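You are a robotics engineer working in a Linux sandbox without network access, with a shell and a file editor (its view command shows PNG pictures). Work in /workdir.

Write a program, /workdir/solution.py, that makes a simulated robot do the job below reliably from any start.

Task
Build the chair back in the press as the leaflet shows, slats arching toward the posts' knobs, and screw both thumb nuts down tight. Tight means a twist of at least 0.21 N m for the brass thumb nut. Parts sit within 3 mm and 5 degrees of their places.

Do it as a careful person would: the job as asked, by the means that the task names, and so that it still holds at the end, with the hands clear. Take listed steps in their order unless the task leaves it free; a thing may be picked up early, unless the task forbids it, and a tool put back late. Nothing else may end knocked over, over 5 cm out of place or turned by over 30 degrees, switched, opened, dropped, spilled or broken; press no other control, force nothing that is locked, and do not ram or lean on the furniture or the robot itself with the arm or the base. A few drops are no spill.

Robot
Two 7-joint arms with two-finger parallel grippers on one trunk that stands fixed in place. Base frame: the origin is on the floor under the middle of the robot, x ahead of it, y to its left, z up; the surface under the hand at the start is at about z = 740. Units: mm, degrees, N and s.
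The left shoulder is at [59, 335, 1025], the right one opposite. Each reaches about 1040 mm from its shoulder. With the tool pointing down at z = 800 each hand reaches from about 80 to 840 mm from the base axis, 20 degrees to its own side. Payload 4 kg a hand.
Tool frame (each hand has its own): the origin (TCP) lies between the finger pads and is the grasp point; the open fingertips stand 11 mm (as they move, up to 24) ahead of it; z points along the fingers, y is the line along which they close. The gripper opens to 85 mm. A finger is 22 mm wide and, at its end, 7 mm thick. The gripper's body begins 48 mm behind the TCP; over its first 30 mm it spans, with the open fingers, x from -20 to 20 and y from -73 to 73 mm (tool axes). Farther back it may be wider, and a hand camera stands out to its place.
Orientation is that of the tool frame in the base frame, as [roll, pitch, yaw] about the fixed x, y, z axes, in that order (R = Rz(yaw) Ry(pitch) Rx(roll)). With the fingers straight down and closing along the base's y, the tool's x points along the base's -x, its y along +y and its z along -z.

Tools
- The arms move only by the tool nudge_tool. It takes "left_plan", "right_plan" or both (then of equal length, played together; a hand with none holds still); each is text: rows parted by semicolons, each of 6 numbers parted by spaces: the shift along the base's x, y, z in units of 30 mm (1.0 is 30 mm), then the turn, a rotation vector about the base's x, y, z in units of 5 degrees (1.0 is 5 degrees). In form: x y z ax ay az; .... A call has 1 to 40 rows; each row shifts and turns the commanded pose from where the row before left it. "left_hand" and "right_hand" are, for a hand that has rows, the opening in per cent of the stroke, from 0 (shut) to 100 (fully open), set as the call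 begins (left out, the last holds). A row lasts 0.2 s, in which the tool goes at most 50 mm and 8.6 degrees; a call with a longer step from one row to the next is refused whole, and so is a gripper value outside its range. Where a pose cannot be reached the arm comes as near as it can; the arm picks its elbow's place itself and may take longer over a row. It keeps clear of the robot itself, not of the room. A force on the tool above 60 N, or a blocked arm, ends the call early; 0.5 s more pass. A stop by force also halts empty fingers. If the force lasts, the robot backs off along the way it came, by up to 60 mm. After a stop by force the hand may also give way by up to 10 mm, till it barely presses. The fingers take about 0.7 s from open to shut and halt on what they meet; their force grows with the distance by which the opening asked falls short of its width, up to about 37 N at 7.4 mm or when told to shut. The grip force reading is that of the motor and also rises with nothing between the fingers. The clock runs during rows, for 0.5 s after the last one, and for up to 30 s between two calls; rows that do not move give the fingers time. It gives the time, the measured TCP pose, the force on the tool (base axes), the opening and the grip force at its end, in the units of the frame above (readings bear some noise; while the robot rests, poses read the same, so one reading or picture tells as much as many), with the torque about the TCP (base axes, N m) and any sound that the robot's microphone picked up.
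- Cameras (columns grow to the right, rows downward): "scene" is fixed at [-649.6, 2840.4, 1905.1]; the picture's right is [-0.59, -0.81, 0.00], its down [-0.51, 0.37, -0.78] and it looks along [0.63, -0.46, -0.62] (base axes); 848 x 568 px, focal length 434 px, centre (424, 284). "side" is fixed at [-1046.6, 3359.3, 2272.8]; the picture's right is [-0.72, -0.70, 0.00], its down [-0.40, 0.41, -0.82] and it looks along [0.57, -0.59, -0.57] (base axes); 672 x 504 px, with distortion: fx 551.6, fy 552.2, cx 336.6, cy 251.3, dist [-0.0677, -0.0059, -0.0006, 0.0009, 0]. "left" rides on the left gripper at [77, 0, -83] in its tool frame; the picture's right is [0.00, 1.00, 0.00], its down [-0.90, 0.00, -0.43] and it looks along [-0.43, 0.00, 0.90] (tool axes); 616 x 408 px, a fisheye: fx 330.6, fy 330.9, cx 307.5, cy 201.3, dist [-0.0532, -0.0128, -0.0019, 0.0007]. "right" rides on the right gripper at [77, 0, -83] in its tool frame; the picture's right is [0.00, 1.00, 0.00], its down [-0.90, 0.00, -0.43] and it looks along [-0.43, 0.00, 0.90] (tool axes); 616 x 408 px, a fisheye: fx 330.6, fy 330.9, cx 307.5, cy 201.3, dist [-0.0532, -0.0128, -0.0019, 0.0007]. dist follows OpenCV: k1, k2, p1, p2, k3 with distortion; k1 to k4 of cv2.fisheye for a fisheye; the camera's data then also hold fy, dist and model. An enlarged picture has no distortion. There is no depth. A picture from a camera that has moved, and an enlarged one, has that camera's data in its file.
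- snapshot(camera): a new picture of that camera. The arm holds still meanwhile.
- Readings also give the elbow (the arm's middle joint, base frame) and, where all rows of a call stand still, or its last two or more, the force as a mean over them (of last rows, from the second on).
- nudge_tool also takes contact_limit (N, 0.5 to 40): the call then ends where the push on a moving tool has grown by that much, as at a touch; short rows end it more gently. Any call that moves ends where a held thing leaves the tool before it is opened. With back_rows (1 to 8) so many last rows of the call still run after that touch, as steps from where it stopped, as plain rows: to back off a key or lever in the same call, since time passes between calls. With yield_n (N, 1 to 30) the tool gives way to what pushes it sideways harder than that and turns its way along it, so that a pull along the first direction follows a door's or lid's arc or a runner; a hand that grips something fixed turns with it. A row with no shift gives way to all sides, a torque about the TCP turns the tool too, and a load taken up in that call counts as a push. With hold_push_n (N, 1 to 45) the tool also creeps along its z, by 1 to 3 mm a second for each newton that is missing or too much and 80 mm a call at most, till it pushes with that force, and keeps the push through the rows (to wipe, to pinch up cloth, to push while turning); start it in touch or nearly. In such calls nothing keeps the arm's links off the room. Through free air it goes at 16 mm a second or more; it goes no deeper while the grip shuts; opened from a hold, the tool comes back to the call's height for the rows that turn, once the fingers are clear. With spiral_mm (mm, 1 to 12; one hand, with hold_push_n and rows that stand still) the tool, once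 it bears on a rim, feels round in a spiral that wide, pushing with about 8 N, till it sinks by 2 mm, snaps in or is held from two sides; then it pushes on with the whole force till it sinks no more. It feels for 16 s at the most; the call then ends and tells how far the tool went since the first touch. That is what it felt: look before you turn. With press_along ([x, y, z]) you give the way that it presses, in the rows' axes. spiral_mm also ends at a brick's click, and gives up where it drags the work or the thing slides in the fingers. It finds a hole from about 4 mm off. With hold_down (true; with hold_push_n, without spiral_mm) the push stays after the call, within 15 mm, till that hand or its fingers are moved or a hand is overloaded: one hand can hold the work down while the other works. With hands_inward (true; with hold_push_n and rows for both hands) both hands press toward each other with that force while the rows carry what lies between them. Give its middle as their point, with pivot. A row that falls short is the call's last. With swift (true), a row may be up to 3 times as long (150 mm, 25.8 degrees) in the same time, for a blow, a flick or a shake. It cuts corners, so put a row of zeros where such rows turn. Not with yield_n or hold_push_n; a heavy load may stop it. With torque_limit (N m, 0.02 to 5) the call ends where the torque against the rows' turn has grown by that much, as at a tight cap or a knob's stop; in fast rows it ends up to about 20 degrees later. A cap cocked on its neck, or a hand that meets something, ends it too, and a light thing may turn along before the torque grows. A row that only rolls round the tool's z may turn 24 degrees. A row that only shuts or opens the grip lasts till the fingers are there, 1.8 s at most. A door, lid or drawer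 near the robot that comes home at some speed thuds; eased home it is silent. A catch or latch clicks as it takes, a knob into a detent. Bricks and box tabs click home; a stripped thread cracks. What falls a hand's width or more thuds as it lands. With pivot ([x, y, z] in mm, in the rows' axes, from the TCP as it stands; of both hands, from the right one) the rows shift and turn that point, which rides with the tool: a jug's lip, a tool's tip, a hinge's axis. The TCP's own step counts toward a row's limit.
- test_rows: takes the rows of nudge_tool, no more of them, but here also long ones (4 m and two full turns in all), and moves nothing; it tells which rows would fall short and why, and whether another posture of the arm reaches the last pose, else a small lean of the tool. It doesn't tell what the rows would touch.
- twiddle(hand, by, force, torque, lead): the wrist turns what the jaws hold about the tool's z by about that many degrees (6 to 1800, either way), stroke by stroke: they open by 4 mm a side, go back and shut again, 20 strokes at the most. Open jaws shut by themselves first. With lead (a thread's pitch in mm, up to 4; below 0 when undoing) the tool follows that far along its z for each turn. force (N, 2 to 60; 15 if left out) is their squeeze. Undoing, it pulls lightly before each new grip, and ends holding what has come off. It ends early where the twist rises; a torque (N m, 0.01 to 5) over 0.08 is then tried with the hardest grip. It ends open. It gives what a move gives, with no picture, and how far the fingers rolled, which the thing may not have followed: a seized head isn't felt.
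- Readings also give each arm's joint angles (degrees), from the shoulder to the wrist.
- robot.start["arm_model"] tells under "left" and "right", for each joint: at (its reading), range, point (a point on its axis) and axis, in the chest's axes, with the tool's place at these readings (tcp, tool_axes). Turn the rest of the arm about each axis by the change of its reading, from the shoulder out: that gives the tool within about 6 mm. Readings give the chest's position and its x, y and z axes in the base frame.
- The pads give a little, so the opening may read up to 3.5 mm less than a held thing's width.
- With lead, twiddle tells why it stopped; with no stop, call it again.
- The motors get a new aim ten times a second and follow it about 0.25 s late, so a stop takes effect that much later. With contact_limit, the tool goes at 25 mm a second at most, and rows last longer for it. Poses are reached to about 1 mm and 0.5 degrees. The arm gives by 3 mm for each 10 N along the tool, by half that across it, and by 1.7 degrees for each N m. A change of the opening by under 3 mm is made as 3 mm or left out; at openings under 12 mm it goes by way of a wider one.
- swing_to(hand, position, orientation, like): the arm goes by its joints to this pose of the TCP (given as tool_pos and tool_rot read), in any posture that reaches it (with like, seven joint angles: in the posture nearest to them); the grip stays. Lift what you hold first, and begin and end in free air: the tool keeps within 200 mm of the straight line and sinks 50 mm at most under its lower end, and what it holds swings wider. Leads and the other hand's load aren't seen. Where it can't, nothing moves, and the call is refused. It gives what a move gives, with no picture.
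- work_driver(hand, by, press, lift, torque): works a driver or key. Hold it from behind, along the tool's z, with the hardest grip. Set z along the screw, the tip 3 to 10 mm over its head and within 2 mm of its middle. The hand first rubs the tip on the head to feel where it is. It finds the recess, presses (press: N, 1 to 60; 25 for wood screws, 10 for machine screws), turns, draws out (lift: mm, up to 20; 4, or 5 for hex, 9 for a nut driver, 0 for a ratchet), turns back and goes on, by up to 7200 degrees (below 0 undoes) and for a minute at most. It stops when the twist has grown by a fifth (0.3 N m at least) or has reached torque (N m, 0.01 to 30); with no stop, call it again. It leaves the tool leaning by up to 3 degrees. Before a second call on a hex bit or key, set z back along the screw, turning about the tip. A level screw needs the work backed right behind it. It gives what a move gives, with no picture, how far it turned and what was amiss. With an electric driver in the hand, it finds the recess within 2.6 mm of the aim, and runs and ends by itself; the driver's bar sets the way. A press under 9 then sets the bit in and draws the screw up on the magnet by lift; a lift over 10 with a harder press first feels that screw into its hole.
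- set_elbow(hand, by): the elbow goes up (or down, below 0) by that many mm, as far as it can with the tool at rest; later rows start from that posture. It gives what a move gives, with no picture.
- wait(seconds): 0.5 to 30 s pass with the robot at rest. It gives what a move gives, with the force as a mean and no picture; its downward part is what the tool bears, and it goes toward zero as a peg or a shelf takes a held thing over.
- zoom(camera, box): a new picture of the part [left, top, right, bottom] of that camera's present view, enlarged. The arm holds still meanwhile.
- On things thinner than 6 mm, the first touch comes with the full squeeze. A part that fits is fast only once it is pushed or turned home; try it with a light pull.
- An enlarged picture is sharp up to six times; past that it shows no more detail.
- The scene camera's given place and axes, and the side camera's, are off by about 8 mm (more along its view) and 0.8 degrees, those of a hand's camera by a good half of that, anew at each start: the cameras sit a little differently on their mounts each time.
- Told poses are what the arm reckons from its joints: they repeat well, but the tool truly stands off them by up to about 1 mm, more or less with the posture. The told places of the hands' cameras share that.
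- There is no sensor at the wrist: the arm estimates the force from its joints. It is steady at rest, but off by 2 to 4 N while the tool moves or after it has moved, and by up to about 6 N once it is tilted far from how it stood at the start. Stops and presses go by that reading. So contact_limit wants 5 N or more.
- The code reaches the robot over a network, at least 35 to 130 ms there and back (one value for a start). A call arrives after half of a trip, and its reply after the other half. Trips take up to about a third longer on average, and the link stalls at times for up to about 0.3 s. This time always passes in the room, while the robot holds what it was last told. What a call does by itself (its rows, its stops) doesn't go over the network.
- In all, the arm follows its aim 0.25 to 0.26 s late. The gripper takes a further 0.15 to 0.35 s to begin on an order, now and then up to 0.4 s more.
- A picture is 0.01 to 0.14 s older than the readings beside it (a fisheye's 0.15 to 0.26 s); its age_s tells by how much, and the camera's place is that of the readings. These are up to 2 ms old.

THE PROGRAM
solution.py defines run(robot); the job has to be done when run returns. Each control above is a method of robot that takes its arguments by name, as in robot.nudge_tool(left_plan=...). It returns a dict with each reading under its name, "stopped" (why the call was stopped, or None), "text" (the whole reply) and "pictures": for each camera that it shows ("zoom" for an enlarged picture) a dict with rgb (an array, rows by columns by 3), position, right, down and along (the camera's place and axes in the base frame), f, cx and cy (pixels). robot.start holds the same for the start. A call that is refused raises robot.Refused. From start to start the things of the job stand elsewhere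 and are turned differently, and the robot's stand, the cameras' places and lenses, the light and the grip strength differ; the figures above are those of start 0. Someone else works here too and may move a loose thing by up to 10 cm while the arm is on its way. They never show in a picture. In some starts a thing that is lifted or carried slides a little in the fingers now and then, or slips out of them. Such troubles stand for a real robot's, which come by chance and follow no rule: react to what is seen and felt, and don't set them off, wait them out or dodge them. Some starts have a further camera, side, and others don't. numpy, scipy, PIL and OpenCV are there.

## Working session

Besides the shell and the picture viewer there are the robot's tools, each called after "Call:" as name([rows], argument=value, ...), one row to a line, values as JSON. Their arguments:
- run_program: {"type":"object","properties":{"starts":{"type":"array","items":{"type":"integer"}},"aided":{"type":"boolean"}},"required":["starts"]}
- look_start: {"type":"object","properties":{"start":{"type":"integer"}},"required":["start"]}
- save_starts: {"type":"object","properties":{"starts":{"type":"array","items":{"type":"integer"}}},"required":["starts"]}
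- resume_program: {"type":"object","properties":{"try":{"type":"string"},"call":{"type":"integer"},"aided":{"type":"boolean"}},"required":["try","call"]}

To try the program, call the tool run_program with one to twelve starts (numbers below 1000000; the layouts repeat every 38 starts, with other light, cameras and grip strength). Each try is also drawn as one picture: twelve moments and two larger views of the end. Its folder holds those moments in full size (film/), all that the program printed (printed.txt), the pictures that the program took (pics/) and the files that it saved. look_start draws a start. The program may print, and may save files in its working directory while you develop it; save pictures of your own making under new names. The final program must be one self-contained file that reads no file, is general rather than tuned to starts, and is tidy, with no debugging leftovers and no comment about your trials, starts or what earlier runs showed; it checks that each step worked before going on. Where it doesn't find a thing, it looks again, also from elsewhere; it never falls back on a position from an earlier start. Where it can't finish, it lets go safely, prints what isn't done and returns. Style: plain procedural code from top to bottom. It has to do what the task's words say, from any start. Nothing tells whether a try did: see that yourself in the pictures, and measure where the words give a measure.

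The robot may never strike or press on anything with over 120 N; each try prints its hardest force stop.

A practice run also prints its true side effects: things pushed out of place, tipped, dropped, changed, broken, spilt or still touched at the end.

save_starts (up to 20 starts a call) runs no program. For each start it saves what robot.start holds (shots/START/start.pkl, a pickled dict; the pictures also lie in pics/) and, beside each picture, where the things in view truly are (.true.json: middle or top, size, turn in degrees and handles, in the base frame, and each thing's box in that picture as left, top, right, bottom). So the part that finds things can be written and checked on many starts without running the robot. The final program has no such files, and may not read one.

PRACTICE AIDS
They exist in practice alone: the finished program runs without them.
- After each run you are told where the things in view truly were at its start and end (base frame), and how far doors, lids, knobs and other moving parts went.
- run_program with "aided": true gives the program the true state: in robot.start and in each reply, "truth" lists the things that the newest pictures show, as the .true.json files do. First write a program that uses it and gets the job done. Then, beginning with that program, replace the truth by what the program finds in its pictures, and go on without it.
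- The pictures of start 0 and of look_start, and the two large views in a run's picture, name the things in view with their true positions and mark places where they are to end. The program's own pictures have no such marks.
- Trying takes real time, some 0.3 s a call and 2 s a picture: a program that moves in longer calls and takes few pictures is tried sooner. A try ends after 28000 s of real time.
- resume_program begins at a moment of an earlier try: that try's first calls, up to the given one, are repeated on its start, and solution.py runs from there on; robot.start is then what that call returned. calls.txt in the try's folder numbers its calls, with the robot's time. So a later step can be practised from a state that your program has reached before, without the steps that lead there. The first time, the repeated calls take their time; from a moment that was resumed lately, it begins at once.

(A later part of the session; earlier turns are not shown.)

Call:
run_program(starts=[0])

```text
start 0: the program ran to its end; ended at 214 s after 47 calls; force stops 0; side effects: none; picture: runs/013_start0/film.png
truly, at the start (base frame, mm): ash chair post middle [361.0, -34.0, 754.0], turned -92.0 degrees; ash chair post middle [419.0, 93.0, 754.0], turned -89.0 degrees; short oak rung middle [450.0, 454.0, 818.0], turned -90.0 degrees; short oak rung middle [505.0, 454.0, 818.0], turned -90.0 degrees; short oak rung middle [560.0, 454.0, 818.0], turned -90.0 degrees; arched cherry slat middle [451.0, 382.0, 818.0], turned -90.0 degrees; arched cherry slat middle [506.0, 382.0, 818.0], turned -90.0 degrees; arched cherry slat middle [561.0, 382.0, 818.0], turned -90.0 degrees; walnut saddle block middle [436.0, -351.0, 752.0], turned -29.0 degrees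; walnut saddle block middle [341.0, -377.0, 752.0], turned -174.0 degrees; press bar middle [521.0, 27.0, 750.0], turned -88.0 degrees; steel washer middle [621.0, -319.0, 756.0], turned -107.0 degrees; steel washer middle [601.0, -386.0, 756.0], turned -107.0 degrees; brass thumb nut middle [357.0, -292.0, 747.0], turned -87.0 degrees; brass thumb nut middle [414.0, -417.0, 747.0], turned -67.0 degrees
truly, at the end (base frame, mm): ash chair post middle [361.0, -34.0, 754.0], turned -92.0 degrees; ash chair post middle [419.0, 93.0, 754.0], turned -89.0 degrees; short oak rung middle [450.0, 454.0, 818.0], turned -90.0 degrees; short oak rung middle [505.0, 454.0, 818.0], turned -90.0 degrees; short oak rung middle [560.0, 454.0, 818.0], turned -90.0 degrees; arched cherry slat middle [451.0, 382.0, 818.0], turned -90.0 degrees; arched cherry slat middle [506.0, 382.0, 818.0], turned -90.0 degrees; arched cherry slat middle [561.0, 382.0, 818.0], turned -90.0 degrees; walnut saddle block middle [436.0, -351.0, 752.0], turned -29.0 degrees; walnut saddle block middle [341.0, -377.0, 752.0], turned -174.0 degrees; press bar middle [521.0, 27.0, 750.0], turned -88.0 degrees; steel washer middle [621.0, -319.0, 756.0], turned -107.0 degrees; steel washer middle [601.0, -386.0, 756.0], turned -107.0 degrees; brass thumb nut middle [357.0, -292.0, 747.0], turned -87.0 degrees; brass thumb nut middle [414.0, -417.0, 747.0], turned -67.0 degrees; parts block middle [505.0, 421.0, 751.0], turned -90.0 degrees
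 3.9  
TEST True dev 58 sink 6 [ 6. 23. -4. 64. 44. 60. 90.] [ 58.  -7.  45. 122. -27.  77. 103.] [-4.  0. -3.  0. -0.  0.  1.] dt 4.3 dq 70
   #33 178s swing r [294.4, 12.0, 1032.5] [-159.9, 1.8, -5.9] F [0.5, -1.4, 0.3] T [0.2, 0.11, -0.15] w 85.1 J [45, 5, 0, 107, -17, 53, -42] dq 2.3  
TEST True dev 29 sink 6 [ 55.  -7.  42. 122. -27.  77. 103.] [ 43.   6.  -2. 107. -17.  54. -43.] [ 2. -0.  2.  0. -0. -0.  0.] dt 8.0 dq 146
   #34 180s swing r [296.7, 61.0, 1144.3] [171.7, -21.6, 16.9] F [1.6, -0.4, 0.7] T [-0.18, 0.36, 0.0] w 85.1 J [80, 14, 9, 76, 20, 84, -57] dq 3.5  
TEST True dev 18 sink 0 [ 45.   6.   0. 107. -17.  54. -43.] [ 83.  14.  13.  77.  19.  84. -57.] [-3.  0. -4. -0.  1.  0. -1.] dt 2.6 dq 38
   #35 184s swing r [576.0, -251.2, 1129.1] [177.3, -41.0, -9.5] F [1.0, -0.8, 0.3] T [-0.19, 0.3, -0.35] w 85.1 J [10, 5, -11, 99, 34, 45, -51] dq 2.8  
TEST True dev 54 sink 0 [ 81.  14.   9.  77.  20.  84. -57.] [  8.   6. -15.  99.  35.  46. -52.] [ 2. -0.  3.  0. -0. -0.  0.] dt 4.0 dq 72
   #36 194s swing r [708.7, -47.0, 1641.8] [62.1, 56.3, 86.2] F [-1.3, -4.3, -2.2] T [0.0, -0.04, 0.02] w 85.1 J [22, 17, -6, 46, 38, 12, 115] dq 5.1  
TEST True dev 76 sink 0 [ 11.   6. -12.  99.  35.  45. -51.] [ 24.  18.  -4.  47.  34.  12. 119.] [-2.  0. -3. -0.  5.  1. -4.] dt 9.2 dq 171
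   #37 202s swing r [568.3, -195.3, 1028.9] [-166.1, -27.5, -28.5] F [2.2, -1.2, 1.6] T [0.08, 0.44, 0.02] w 85.1 J [56, 15, 45, 104, -5, 34, -36] dq 2.1  
TEST True dev 105 sink 0 [ 22.  18.  -7.  47.  39.  13. 116.] [ 58.  16.  48. 104.  -7.  35. -35.] [-1. -0. -2.  0.  2. -0. -2.] dt 8.5 dq 151
   #38 206s swing r [681.7, -352.2, 1133.7] [-120.2, -10.3, -91.9] F [2.3, -1.2, -0.3] T [-0.17, 0.39, -0.35] w 85.1 J [39, 12, 45, 109, -54, 2, -32] dq 6.5  
TEST True dev 50 sink 0 [ 57.  15.  46. 104.  -6.  35. -37.] [ 43.  14.  50. 109. -61.   4. -27.] [-3. -1. -4.  0.  6. -1. -6.] dt 3.5 dq 56
   #39 211s swing r [710.3, -53.1, 1113.3] [163.9, -50.9, 43.0] F [2.0, -3.7, 0.0] T [0.18, 0.4, 0.33] w 85.1 J [9, 25, -21, 86, 31, 19, -14] dq 1.2  
TEST True dev 49 sink 24 [ 40.  13.  46. 109. -55.   3. -33.] [  8.  25. -22.  87.  33.  19. -15.] [ 1. -0.  1.  0. -1. -0.  1.] dt 5.3 dq 87
   #40 214s swing r [577.9, -322.6, 1247.7] [-155.8, -31.2, -23.5] F [3.5, -2.5, -0.4] T [0.26, 0.48, 0.24] w 85.1 J [-5, 3, 3, 78, -18, 63, -4] dq 3.0  
TEST True dev 67 sink 0 [  9.  25. -21.  87.  32.  19. -14.] [ -2.   3.   7.  78. -18.  64.  -4.] [-3.  0. -3.  0.  0. -0. -0.] dt 3.2 dq 50
```

```bash
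cd /workdir; grep -E "TEST|REFUSED" runs/013_start0/printed.txt | cut -c1-220 | sed 's/\. / /g; s/  */ /g'
```

```text
TEST True dev 72 sink 0 [-28 -14 -19 106 -8 68 10.] [ 7 1 -3 92 2 -8 42.] [-8 0 -8 -0 -0 -0 1.] dt 4.6 dq 76
TEST True dev 124 sink 0 [ -1 1 -12 92 1 -8 42.] [ 23 2 -53 134 -6 -18 10.] [ 7 -1 7 0 1 0 -2.] dt 2.7 dq 42
TEST True dev 95 sink 33 [ 30 2 -46 134 -4 -18 8.] [ 39 9 -41 106 66 47 11.] [ 3 -0 3 -0 -1 -1 0.] dt 4.3 dq 70
TEST True dev 117 sink 0 [ 42 8 -38 106 65 46 12.] [ 23 7 -1 58 93 -33 -21.] [-1 -0 -1 0 0 1 0.] dt 4.8 dq 80
 REFUSED swing_to it found no way there; nothing moved {'position': [530.0, -34.0, 1722.0], 'like': [28.0, 7.0, -8.0, 76.0, -7.0, -44.0, -31.0], 'orientation': [-29.0, -28.0, -103.0]}
TEST False dev 75 sink 0 [ 22 6 -2 59 93 -32 -20.] [ 28 7 -8 76 -7 -44 -31.] dt 0.0 dq 100
TEST True dev 80 sink 0 [ 22 6 -2 59 93 -32 -20.] [ 3 13 2 83 38 2 -10.] [-3 0 -3 -0 5 0 -5.] dt 3.6 dq 56
TEST True dev 53 sink 0 [ 0 13 -1 82 43 3 -14.] [-13 9 -44 103 -57 -21 25.] [ 4 -1 5 0 2 1 -2.] dt 5.8 dq 100
TEST True dev 28 sink 0 [-10 9 -40 103 -55 -20 23.] [ 19 5 24 78 -43 24 31.] [-4 0 -4 -0 2 -0 -2.] dt 3.6 dq 63
TEST True dev 116 sink 0 [ 15 5 20 78 -42 24 30.] [ 40 11 -10 102 -45 44 14.] [ 0 -0 -0 0 0 -0 -0.] dt 2.2 dq 30
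TEST True dev 26 sink 17 [ 40 11 -10 102 -45 44 14.] [ 4 10 -25 93 -15 99 0.] [ 2 -0 3 0 -0 0 1.] dt 3.5 dq 55
TEST True dev 148 sink 1 [ 6 10 -22 94 -15 99 1.] [ 6 15 -7 48 9 33 -61.] [ 1 -0 1 -0 -1 0 0.] dt 4.1 dq 66
TEST True dev 111 sink 0 [ 7 15 -6 48 9 33 -60.] [ 15 29 -31 90 -76 34 44.] [-1 0 -1 -0 1 -1 -1.] dt 6.0 dq 104
TEST True dev 91 sink 24 [ 14 29 -32 90 -75 33 43.] [ 16 26 21 73 -12 48 70.] [-1 -0 -1 0 1 -0 -0.] dt 3.9 dq 63
TEST True dev 102 sink 8 [ 15 26 20 74 -11 48 70.] [ 36 -1 33 104 -80 105 160.] [-9 0 -9 -0 -0 0 0.] dt 5.3 dq 90
TEST True dev 112 sink 26 [ 27 -1 24 104 -80 105 160.] [ 26 -2 4 120 -56 -11 -54.] [ 7 -0 7 0 1 -1 -0.] dt 11.5 dq 214
 REFUSED swing_to it found no way there; nothing moved {'position': [652.0, 197.0, 1314.0], 'like': [-2.0, 54.0, -66.0, 79.0, 48.0, -30.0, -33.0], 'orientation': [-60.0, -51.0, -50.0]}
TEST False dev 138 sink 9 [ 34 -2 12 121 -56 -11 -54.] [ -2 54 -66 79 48 -30 -33.] dt 0.0 dq 103
TEST True dev 141 sink 0 [ 34 -2 12 121 -56 -11 -54.] [-16 -9 -62 49 -28 77 12.] [ 3 0 1 1 2 -1 -1.] dt 5.2 dq 88
 REFUSED swing_to it found no way there; nothing moved {'position': [627.0, -356.0, 1658.0], 'like': [33.0, 1.0, 19.0, 62.0, 74.0, 34.0, 100.0], 'orientation': [50.0, 68.0, 32.0]}
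TEST False dev 131 sink 0 [-13 -8 -61 50 -26 76 12.] [ 33 1 19 62 74 34 100.] dt 0.0 dq 100
 REFUSED swing_to it found no way there; nothing moved {'position': [602.0, 74.0, 1598.0], 'like': [71.0, 12.0, 37.0, 70.0, -45.0, -14.0, -69.0], 'orientation': [-68.0, 17.0, -56.0]}
TEST False dev 73 sink 0 [-13 -8 -61 50 -26 76 12.] [ 71 12 37 70 -45 -14 -69.] dt 0.0 dq 97
 REFUSED swing_to it found no way there; nothing moved {'position': [604.0, -229.0, 1509.0], 'like': [17.0, -9.0, 5.0, 95.0, -28.0, -4.0, 11.0], 'orientation': [-66.0, -70.0, -103.0]}
TEST False dev 101 sink 0 [-13 -8 -61 50 -26 76 12.] [ 17 -9 5 95 -28 -4 11.] dt 0.0 dq 80
 REFUSED swing_to it found no way there; nothing moved {'position': [504.0, 163.0, 1523.0], 'like': [12.0, 11.0, -30.0, 70.0, -75.0, 25.0, 26.0], 'orientation': [-83.0, -38.0, -29.0]}
TEST False dev 75 sink 0 [-13 -8 -61 50 -26 76 12.] [ 12 11 -30 70 -75 25 26.] dt 0.0 dq 51
TEST True dev 63 sink 0 [-13 -8 -61 50 -26 76 12.] [ 42 10 -28 104 -32 66 -83.] [-2 0 -3 -0 1 -0 -1.] dt 5.7 dq 95
TEST True dev 83 sink 0 [ 39 11 -31 104 -31 66 -84.] [ 11 3 -9 80 -57 55 -88.] [ 0 0 0 -0 0 0 -0.] dt 2.3 dq 29
TEST True dev 43 sink 0 [ 11 3 -9 80 -57 55 -89.] [ 8 29 -9 74 4 70 46.] [-0 -0 -1 0 0 -0 -1.] dt 7.4 dq 135
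TEST True dev 96 sink 0 [ 8 29 -10 74 4 70 45.] [ 55 3 -6 99 103 69 -28.] [-5 0 -5 -0 -0 1 0.] dt 5.7 dq 99
TEST True dev 101 sink 24 [ 50 3 -11 99 103 70 -28.] [27 13 0 64 4 62 7.] [-1 0 -1 -0 0 0 -1.] dt 5.7 dq 98
TEST True dev 75 sink 6 [27 13 -0 64 5 62 6.] [ 40 26 48 85 -82 44 -12.] [-2 -1 -3 -0 2 -1 -0.] dt 5.0 dq 87
TEST True dev 89 sink 0 [ 38 26 44 85 -80 42 -12.] [ 72 6 -0 99 -86 -68 152.] [ 3 -0 3 0 -0 1 -0.] dt 9.0 dq 163
TEST True dev 127 sink 0 [ 75 6 3 99 -86 -68 151.] [ 5 17 -66 56 31 -19 38.] [-0 -0 0 -0 1 -0 -1.] dt 6.6 dq 117
TEST True dev 76 sink 0 [ 5 16 -66 56 32 -19 37.] [ 31 28 8 82 84 -44 -2.] [-1 -0 -2 0 0 1 0.] dt 3.9 dq 74
TEST True dev 124 sink 0 [ 30 28 7 82 84 -43 -1.] [ 28 18 1 82 21 37 -25.] [-1 0 -2 -0 1 0 -1.] dt 4.8 dq 80
TEST True dev 49 sink 1 [ 27 18 -1 82 22 37 -26.] [ 35 16 27 112 3 -36 -98.] [-1 -0 -1 -0 -0 0 0.] dt 4.4 dq 73
TEST True dev 103 sink 0 [ 35 16 26 112 3 -36 -98.] [ 17 35 -42 63 -16 -47 48.] [ 1 -1 3 0 -0 1 -2.] dt 8.0 dq 146
TEST True dev 96 sink 0 [ 18 34 -39 63 -16 -46 46.] [ 11 7 -51 51 61 16 -16.] [ 2 -0 3 -0 -3 -0 2.] dt 4.5 dq 77
 REFUSED swing_to it found no way there; nothing moved {'position': [310.0, 26.0, 1833.0], 'like': [-1.0, 5.0, -54.0, 67.0, 16.0, -45.0, -45.0], 'orientation': [-9.0, -25.0, -88.0]}
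TEST False dev 57 sink 0 [ 13 7 -48 51 58 16 -14.] [ -1 5 -54 67 16 -45 -45.] dt 0.0 dq 61
TEST True dev 139 sink 0 [ 13 7 -48 51 58 16 -14.] [ 7 23 -3 65 43 60 90.] [-1 0 -1 -0 0 0 0.] dt 6.1 dq 104
TEST True dev 58 sink 6 [ 6 23 -4 64 44 60 90.] [ 58 -7 45 122 -27 77 103.] [-4 0 -3 0 -0 0 1.] dt 4.3 dq 70
TEST True dev 29 sink 6 [ 55 -7 42 122 -27 77 103.] [ 43 6 -2 107 -17 54 -43.] [ 2 -0 2 0 -0 -0 0.] dt 8.0 dq 146
TEST True dev 18 sink 0 [ 45 6 0 107 -17 54 -43.] [ 83 14 13 77 19 84 -57.] [-3 0 -4 -0 1 0 -1.] dt 2.6 dq 38
TEST True dev 54 sink 0 [ 81 14 9 77 20 84 -57.] [ 8 6 -15 99 35 46 -52.] [ 2 -0 3 0 -0 -0 0.] dt 4.0 dq 72
TEST True dev 76 sink 0 [ 11 6 -12 99 35 45 -51.] [ 24 18 -4 47 34 12 119.] [-2 0 -3 -0 5 1 -4.] dt 9.2 dq 171
TEST True dev 105 sink 0 [ 22 18 -7 47 39 13 116.] [ 58 16 48 104 -7 35 -35.] [-1 -0 -2 0 2 -0 -2.] dt 8.5 dq 151
TEST True dev 50 sink 0 [ 57 15 46 104 -6 35 -37.] [ 43 14 50 109 -61 4 -27.] [-3 -1 -4 0 6 -1 -6.] dt 3.5 dq 56
TEST True dev 49 sink 24 [ 40 13 46 109 -55 3 -33.] [ 8 25 -22 87 33 19 -15.] [ 1 -0 1 0 -1 -0 1.] dt 5.3 dq 87
TEST True dev 67 sink 0 [ 9 25 -21 87 32 19 -14.] [ -2 3 7 78 -18 64 -4.] [-3 0 -3 0 0 -0 -0.] dt 3.2 dq 50
```

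```bash
cd /workdir; ls; wc -l src/*.py *.py; cat mk.py; cat src/a_geom.py
```

```text
devlib.py
devtruth.py
dimfit.py
dv.py
e1.py
e2.py
e3.py
exp.py
exp2.py
exp3.py
geo1.py
geo2.py
geo3.py
ik1.py
mk.py
mm.py
mont.py
pics
runs
shots
solution.py
src
start0
t1.py
t2.py
t3.py
t4.py
v
vis.py
   116 src/a_geom.py
   295 src/b_arm.py
   161 src/c_fit.py
    37 src/d_look.py
    98 src/e_parts.py
    90 src/g_plan.py
    21 src/z_log.py
    79 devlib.py
    35 devtruth.py
    42 dimfit.py
    22 dv.py
     9 e1.py
    17 e2.py
    15 e3.py
    42 exp.py
    56 exp2.py
    44 exp3.py
    22 geo1.py
     9 geo2.py
    36 geo3.py
    32 ik1.py
     5 mk.py
    17 mm.py
    12 mont.py
   935 solution.py
    11 t1.py
    19 t2.py
    18 t3.py
     9 t4.py
    27 vis.py
  2331 total
import sys,pickle,vis
st=pickle.load(open('shots/0/start.pkl','rb'))
src=''.join(open(f).read()+'\n\n' for f in ['src/a_geom.py','src/b_arm.py','src/c_fit.py','src/d_look.py','src/e_parts.py','src/g_plan.py','src/z_log.py','devtruth.py','exp3.py',sys.argv[1]])
src+='\nSTART=%r\nTRUTH=%r\n'%({k:st[k] for k in ('arm_model','chest position','chest axes')},vis.truth(0))
open('solution.py','w').write(src)
import itertools

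import cv2
import numpy as np
from scipy.ndimage import gaussian_filter1d
from scipy.spatial import ConvexHull
from scipy.spatial.distance import cdist
from scipy.spatial.transform import Rotation

# ---------------------------------------------------------------- poses (4x4, mm and degrees)

UP = np.array([0.0, 0.0, 1.0])


def frame(at=(0, 0, 0), turn=(0, 0, 0)):
    pose = np.eye(4)
    pose[:3, :3] = Rotation.from_rotvec(np.radians(turn)).as_matrix()
    pose[:3, 3] = at
    return pose


def shift(x=0.0, y=0.0, z=0.0):
    return frame((x, y, z))


def turn(x=0.0, y=0.0, z=0.0):
    return frame(turn=(x, y, z))


def inv(pose):
    return np.linalg.inv(pose)


def apply(pose, points):
    return np.asarray(points, float) @ pose[:3, :3].T + pose[:3, 3]


def nudged(pose, step):
    """The pose shifted by step[:3] and turned about its origin by step[3:], both in base axes."""
    out = turn(*step[3:]) @ pose
    out[:3, 3] = pose[:3, 3] + step[:3]
    return out


def gap(start, end):
    """The step that takes one pose to another."""
    spin = Rotation.from_matrix(end[:3, :3] @ start[:3, :3].T).as_rotvec(degrees=True)
    return np.r_[end[:3, 3] - start[:3, 3], spin]


def size(vector):
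    return float(np.linalg.norm(vector))


def unit(vectors):
    vectors = np.asarray(vectors, float)
    return vectors / np.maximum(np.linalg.norm(vectors, axis=-1, keepdims=True), 1e-9)


def yaw_of(pose):
    return float(np.degrees(np.arctan2(pose[1, 0], pose[0, 0])))


def tilt_of(pose):
    return float(np.degrees(np.arccos(np.clip(pose[2, 2], -1, 1))))


def aim(at, heading, pitch):
    """A tool pose whose fingers point `pitch` off straight down toward `heading`, camera on top."""
    return frame(at) @ turn(z=heading) @ turn(y=-pitch) @ turn(x=180)


# ---------------------------------------------------------------- shapes of the parts


def box(x0, x1, y0, y1, z0, z1):
    return np.array(list(itertools.product((x0, x1), (y0, y1), (z0, z1))), float)


def ring(radius, z, x=0.0, y=0.0, sides=24):
    angle = np.arange(sides) * 2 * np.pi / sides
    return np.c_[x + radius * np.cos(angle), y + radius * np.sin(angle), np.full(sides, z)]


def lathe(profile, x=0.0, y=0.0, sides=24):
    return np.vstack([ring(radius, z, x, y, sides) for radius, z in profile])


def rectangle(half_x, half_y, z, x=0.0, y=0.0):
    return np.array([[x + a * half_x, y + b * half_y, z] for a, b in ((1, 1), (-1, 1), (-1, -1), (1, -1))])


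def shape(solids, marks=(), spacing=2.0):
    """A part made of convex solids (point sets) and marks (closed lines on upward faces).

    Its edges are kept as sample points, each with the edge's direction and the normals of the two
    faces that meet there."""
    planes, edges = [], []
    for points in solids:
        hull = ConvexHull(points)
        planes.append(np.unique(hull.equations.round(6), axis=0))
        for face, (corners, neighbours) in enumerate(zip(hull.simplices, hull.neighbors)):
            for k, other in enumerate(neighbours):
                one, two = hull.equations[face, :3], hull.equations[other, :3]
                if other > face and one @ two < 0.99995:
                    edges.append((points[corners[k - 1]], points[corners[k - 2]], one, two, one @ two < 0.88))
    for line in marks:
        edges += [(a, b, UP, UP, True) for a, b in zip(line, np.roll(line, 1, axis=0))]
    rows = []
    for a, b, one, two, sharp in edges:
        length = size(b - a)
        count = int(np.clip(round(length / spacing), 1, 12 + length / spacing / 3))
        rows += [np.r_[a + (b - a) * (k + 0.5) / count, (b - a) / length, one, two, sharp] for k in range(count)]
    rows = np.array(rows)
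    return {"solids": solids, "planes": planes, "points": rows[:, :3], "along": rows[:, 3:6],
            "one": rows[:, 6:9], "two": rows[:, 9:12], "sharp": rows[:, 12] > 0}
```

```bash
cd /workdir; cat src/b_arm.py
```

```text
# ---------------------------------------------------------------- the robot and its arms

HANDS = ("right", "left")
OTHER = {"left": "right", "right": "left"}
UPPER_ARM, FOREARM, WRIST = 420.8, 314.4, 309.5
NOW = {}      # the robot and its latest readings
AIM = {}      # the pose that each tool was last told to take
LOAD = {"left": np.zeros((0, 4)), "right": np.zeros((0, 4))}      # balls round what a hand holds, in its frame
CHANCE = np.random.default_rng(0)


class Trouble(Exception):
    """A step did not work out."""


def call(control, **arguments):
    reply = getattr(NOW["robot"], control)(**arguments)
    NOW.update(reply)
    return reply


def tool(hand):
    pose = shift(*NOW[hand + "_tool_pos"])
    pose[:3, :3] = Rotation.from_euler("xyz", NOW[hand + "_tool_rot"], degrees=True).as_matrix()
    return pose


def joints(hand):
    return np.array(NOW[hand + "_joint angles"], float)


def opening(hand):
    return NOW[hand + "_gripper_width"]


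def chain(hand, angles):
    """For each posture, a point on each joint's axis, the axes, and the tool's pose."""
    model, angles = NOW["arm_model"][hand], np.atleast_2d(angles)
    spin = np.tile(np.array(NOW["chest axes"], float).T, (len(angles), 1, 1))
    place = np.tile(np.array(NOW["chest position"], float), (len(angles), 1))
    points, axes = np.zeros((2, len(angles), 7, 3))
    for k, (point, axis) in enumerate(zip(np.array(model["point"]), unit(model["axis"]))):
        points[:, k], axes[:, k] = spin @ point + place, spin @ axis
        spin = spin @ Rotation.from_rotvec(np.radians(angles[:, k:k + 1] - model["at"][k]) * axis).as_matrix()
        place = points[:, k] - spin @ point
    poses = np.tile(np.eye(4), (len(angles), 1, 1))
    poses[:, :3, :3] = spin @ Rotation.from_matrix(np.array(model["tool_axes"]).T).as_matrix()
    poses[:, :3, 3] = spin @ np.array(model["tcp"]) + place
    return points, axes, poses


def jacobian(points, axes, poses):
    """Tool speeds for each joint's speed: shifts in units of 300 mm, turns in radians."""
    return np.concatenate([np.cross(axes, poses[:, None, :3, 3] - points) / 300, axes], axis=2).transpose(0, 2, 1)


def settle(hand, angles, pose, rounds=3):
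    """Bring the tool from nearby postures to the pose by the least change; also tells which got there."""
    for _ in range(rounds):
        points, axes, poses = chain(hand, angles)
        error = np.c_[(pose[:3, 3] - poses[:, :3, 3]) / 300,
                      Rotation.from_matrix(pose[:3, :3] @ poses[:, :3, :3].transpose(0, 2, 1)).as_rotvec()]
        speeds = jacobian(points, axes, poses)
        back = speeds.transpose(0, 2, 1)
        angles = angles + np.degrees(back @ np.linalg.solve(speeds @ back + 1e-5 * np.eye(6), error[..., None]))[..., 0]
    return angles, np.linalg.norm(error, axis=1) < 0.004


def stretch(hand, poses):
    """How far the wrist would be from the shoulder."""
    shoulder = chain(hand, np.zeros(7))[0][0, 1]
    return np.linalg.norm(poses[..., :3, 3] - WRIST * poses[..., :3, 2] - shoulder, axis=-1)


def postures(hand, pose):
    """Postures all round the elbow's circle that put the tool at the pose."""
    points, axes, rest = chain(hand, np.zeros(7))
    shoulder, wrist = points[0, 1], pose[:3, 3] - WRIST * pose[:3, 2]
    span, line = size(wrist - shoulder), unit(wrist - shoulder)
    if not 250 < span < UPPER_ARM + FOREARM - 3:
        return np.zeros((0, 7))
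    along = (UPPER_ARM ** 2 - FOREARM ** 2 + span ** 2) / (2 * span)
    aside = unit(np.cross(line, UP))
    swivel = np.radians(np.arange(-96, 97, 12))[:, None]
    elbow = along * line + np.sqrt(UPPER_ARM ** 2 - along ** 2) * (
        np.cos(swivel) * np.cross(aside, line) + np.sin(swivel) * aside)
    upper, fore = unit(elbow), unit(wrist - shoulder - elbow)
    hinge = unit(np.cross(upper, fore))
    first = Rotation.from_matrix(np.stack([np.cross(hinge, upper), hinge, upper], axis=2))
    second = Rotation.from_matrix(np.stack([np.cross(hinge, fore), hinge, fore], axis=2))
    last = second.inv() * Rotation.from_matrix(pose[:3, :3] @ rest[0, :3, :3].T)
    bend = np.degrees(np.arccos((upper * fore).sum(axis=1)))
    ways = [[angles, angles * (1, -1, 1) + (180, 0, 180)]
            for angles in (part.as_euler("ZYZ", degrees=True) for part in (first, last))]
    angles = np.vstack([np.c_[a, bend, b] for a in ways[0] for b in ways[1]])
    angles, there = settle(hand, (angles * np.round(axes[0].sum(axis=1)) + 180) % 360 - 180, pose, 5)
    return angles[there & (slack(hand, angles) > 0)]


def slack(hand, angles):
    """How many degrees the nearest joint is from where it should stop."""
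    low, high = np.array(NOW["arm_model"][hand]["range"]).T
    return np.minimum(angles - low, high - angles).min(axis=-1) - 6


def strain(hand, angles):
    """A cost that grows near the joints' stops and where the arm is nimble in too few ways."""
    nimble = np.linalg.svd(jacobian(*chain(hand, angles)), compute_uv=False)[:, -1]
    return (np.maximum(0, 1 - slack(hand, angles) / 20) ** 2 * 3 + np.maximum(0, 1 - nimble / 0.3) ** 2 * 5)


def between(start, end, length, angle):
    """Poses from after the start to the end, no farther apart than the length and the angle."""
    step = gap(start, end)
    count = int(max(1, np.ceil(size(step[:3]) / length), np.ceil(size(step[3:]) / angle)))
    return [nudged(start, step * (k + 1) / count) for k in range(count)]


# ---------------------------------------------------------------- keeping clear of things


def fingertip(width):
    """How far the fingertips stand ahead of the grasp point."""
    return np.sqrt(57.5 ** 2 - (width / 2 - 5.7) ** 2) - 33.0


def hand_balls(width):
    """Balls (x, y, z, radius) that cover the gripper and the wrist, in the tool's frame."""
    tip, half = fingertip(width), width / 2
    finger = [(x, half + 4, tip - z, 4) for x in (-7.5, 0, 7.5) for z in (3.5, 11, 19)]
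    finger += [(x, half + out, tip - z, r) for x in (-5, 5) for out, z, r in ((7, 29, 7), (13, 42, 12), (22, 52, 13))]
    finger += [(0, 30 + half / 2, -58, 17), (0, 50 + half / 5, -75, 17), (0, 18, -68, 22)]
    finger += [(-42, 10, -92, 18), (-42, 10, -110, 18), (55, 22, -152, 30)]
    body = [(0, 0, -110, 44), (80, 0, -98, 27)]
    body += [(0, 0, z, 52) for z in (-170, -215, -260)]
    return np.array(finger + [(x, -y, z, r) for x, y, z, r in finger] + body)


def carried(poses, balls):
    return np.einsum("nij,kj->nki", poses[:, :3, :3], balls[:, :3]) + poses[:, None, :3, 3]


def arm_balls(hand, angles, width, load):
    """The centres, for each posture, and the radii of balls that cover an arm with its load."""
    points, _, poses = chain(hand, angles)
    share = np.linspace(0, 1, 7)[None, 1:, None]
    links = [points[:, a, None] + share * (points[:, b, None] - points[:, a, None]) for a, b in ((1, 3), (3, 5))]
    balls = np.vstack([hand_balls(width), load])
    radii = np.r_[62, 62, 62, 62, 66, 82, 62, 58, 58, 58, 58, 66, balls[:, 3]]
    return np.concatenate(links + [carried(poses, balls)], axis=1), radii


def room_for(centres, radii, blocks):
    """For each set of balls, the least distance to any of the blocks (pose, half sizes)."""
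    least = np.full(len(centres), 60.0)
    low, high = centres.min(axis=0) - radii[:, None] - 60, centres.max(axis=0) + radii[:, None] + 60
    for pose, half in blocks:
        extent = np.abs(pose[:3, :3]) @ half
        near = ((high > pose[:3, 3] - extent) & (low < pose[:3, 3] + extent)).all(axis=1)
        if near.any():
            out = np.abs((centres[:, near] - pose[:3, 3]) @ pose[:3, :3]) - half
            distance = np.linalg.norm(np.maximum(out, 0), axis=2) + np.minimum(out.max(axis=2), 0)
            least = np.minimum(least, (distance - radii[near]).min(axis=1))
    return least


def room(hand, angles, width, load, blocks, others=None):
    """For each posture, the least distance to the blocks, to the arm's own upper part and to the other arm.

    The other arm is taken as it stands, unless postures are given for it."""
    centres, radii = arm_balls(hand, angles, width, load)
    big = np.flatnonzero((radii > 16) | (np.arange(len(radii)) >= len(radii) - len(load)))
    own = np.linalg.norm(centres[:, big[big > 9], None] - centres[:, None, :4], axis=3) - radii[big[big > 9], None]
    least = np.minimum(room_for(centres, radii, blocks), own.min(axis=(1, 2)) - 55)
    other = OTHER[hand]
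    for posture in [joints(other)] if others is None else others:
        theirs, their_radii = arm_balls(other, posture, opening(other), LOAD[other])
        apart = (cdist(centres[:, big].reshape(-1, 3), theirs[0]) - their_radii).min(axis=1)
        least = np.minimum(least, (apart.reshape(len(centres), -1) - radii[big]).min(axis=1) - 55)
    return least


def best_posture(hand, path, width, blocks, others=None):
    """The cost of the best posture in which to start along a path of tool poses, and that posture."""
    first = postures(hand, path[0])
    angles, cost = first, np.zeros(len(first))
    for pose in [path[0]] + [pose for a, b in zip(path, path[1:]) for pose in between(a, b, 35, 8)]:
        if len(angles):
            angles, there = settle(hand, angles, pose)
            free = room(hand, angles, width, np.zeros((0, 4)), blocks, others)
            cost = np.maximum(cost, strain(hand, angles))
            keep = there & (slack(hand, angles) > 0) & (free > 0)
            first, angles, cost = first[keep], angles[keep], cost[keep]
    if not len(angles):
        return np.inf, None
    centres, radii = arm_balls(hand, first, width, np.zeros((0, 4)))
    cost = cost + np.maximum(0, 1 - room_for(centres[:, :12], radii[:12], blocks) / 60) ** 2 * 2
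    cost = cost + np.abs(first - joints(hand)).max(axis=1) / 120 + ((first[:, 0::2] / 130) ** 2).sum(axis=1) / 2
    return cost.min(), first[np.argmin(cost)]


def effort(start, end):
    """How long and how wide a swing between postures is."""
    change = np.abs(np.asarray(end) - start)
    return change.max(axis=-1) + 0.4 * change[..., :4].sum(axis=-1)


def route(hand, goal, blocks, straight):
    """Postures through which the arm can swing to the goal without touching anything."""
    start, width = joints(hand), opening(hand)

    ends = np.array([start, goal])
    tight = room(hand, ends, width, LOAD[hand], blocks) - 2

    def free(legs):
        counts = [int(np.abs(b - a).max() / 1.6) + 2 for a, b in legs]
        angles = np.vstack([np.linspace(a, b, count) for (a, b), count in zip(legs, counts)])
        wanted = (tight + 1.5 * np.abs(angles[:, None] - ends).max(axis=2)).min(axis=1)
        spare = room(hand, angles, width, LOAD[hand], blocks) - np.minimum(22, wanted)
        return np.array([part.min() >= 0 for part in np.split(spare, np.cumsum(counts)[:-1])])

    if straight and free([(start, goal)])[0]:
        return [goal]
    line = np.linspace(start, goal, 7)
    raised = [settle(hand, angles[None], shift(x=-back, z=up) @ pose, 5)[0][0]
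              for angles, pose in zip(line, chain(hand, line)[2]) for up, back in ((70, 0), (140, 40), (220, 100), (60, 120))]
    for spread in (4, 12, 25, 45):
        stops = np.vstack([raised] * 4 + [line] * 10)
        stops = stops + CHANCE.normal(0, spread, stops.shape) * (np.arange(len(stops)) >= straight * len(raised))[:, None]
        stops = stops[(slack(hand, stops) > 0) & (room(hand, stops, width, LOAD[hand], blocks) > 22)]
        stops = stops[np.argsort(effort(start, stops) + effort(stops, goal))][:50]
        if not len(stops):
            continue
        out, back = free([(start, stop) for stop in stops]), free([(stop, goal) for stop in stops])
        ways = [[stop] for stop in stops[out & back][:1]]
        pairs = list(itertools.product(stops[out][:7], stops[back][:7]))
        ways += [list(pair) for pair, good in zip(pairs, free(pairs) if pairs else ()) if good]
        if ways:
            return min(ways, key=lambda way: sum(effort([start] + way, way + [goal]) + 20)) + [goal]
    raise Trouble(f"the {hand} arm finds no free way")


# ---------------------------------------------------------------- moving


def swing(hand, goal):
    """Go by the joints, in pieces short enough for the tool to keep near a straight line; tells if it went."""
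    start = joints(hand)
    track = chain(hand, np.linspace(start, goal, 21))[2]
    places = track[:, :3, 3]
    if (np.linalg.norm(places - np.linspace(places[0], places[-1], 21), axis=1).max() > 150
            or places[:, 2].min() < places[[0, -1], 2].min() - 35):
        return swing(hand, (start + goal) / 2) and swing(hand, goal)
    try:
        call("swing_to", hand=hand, position=places[-1].tolist(), like=goal.tolist(),
             orientation=Rotation.from_matrix(track[-1, :3, :3]).as_euler("xyz", degrees=True).tolist())
    except NOW["robot"].Refused:
        return False
    AIM[hand] = tool(hand) if NOW["stopped"] else track[-1]
    if NOW["stopped"]:
        raise Trouble(NOW["stopped"])
    return True


def travel(hand, goal, blocks):
    for attempt in range(5):
        if np.abs(goal - joints(hand)).max() < 0.5:
            return
        if all(swing(hand, stop) for stop in route(hand, goal, blocks, attempt == 0)):
            return
    raise Trouble(f"the {hand} arm can't swing to where it is needed")


def move(hand, poses, speed=150, width=None, rest=0, **options):
    """Take the tool along straight lines through the poses; tells whether it was stopped on the way."""
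    steps = [AIM[hand]]
    for pose in poses:
        steps += between(steps[-1], pose, speed * 0.2, 7)
    steps += steps[-1:] * rest
    if width is not None:
        options[hand + "_hand"] = float(np.clip(width / 0.85, 0, 100))
    for first in range(0, len(steps) - 1, 40):
        piece = steps[first:first + 41]
        rows = [gap(a, b) / (30, 30, 30, 5, 5, 5) for a, b in zip(piece, piece[1:])]
        call("nudge_tool", **{hand + "_plan": ";".join(" ".join(f"{v:.5f}" for v in row) for row in rows)}, **options)
        AIM[hand] = piece[-1]
        if NOW["stopped"] or "hold_push_n" in options:
            AIM[hand] = tool(hand)
        if NOW["stopped"]:
            return True
    return False


def grip(hand, width):
    move(hand, [], width=width, rest=1)
```

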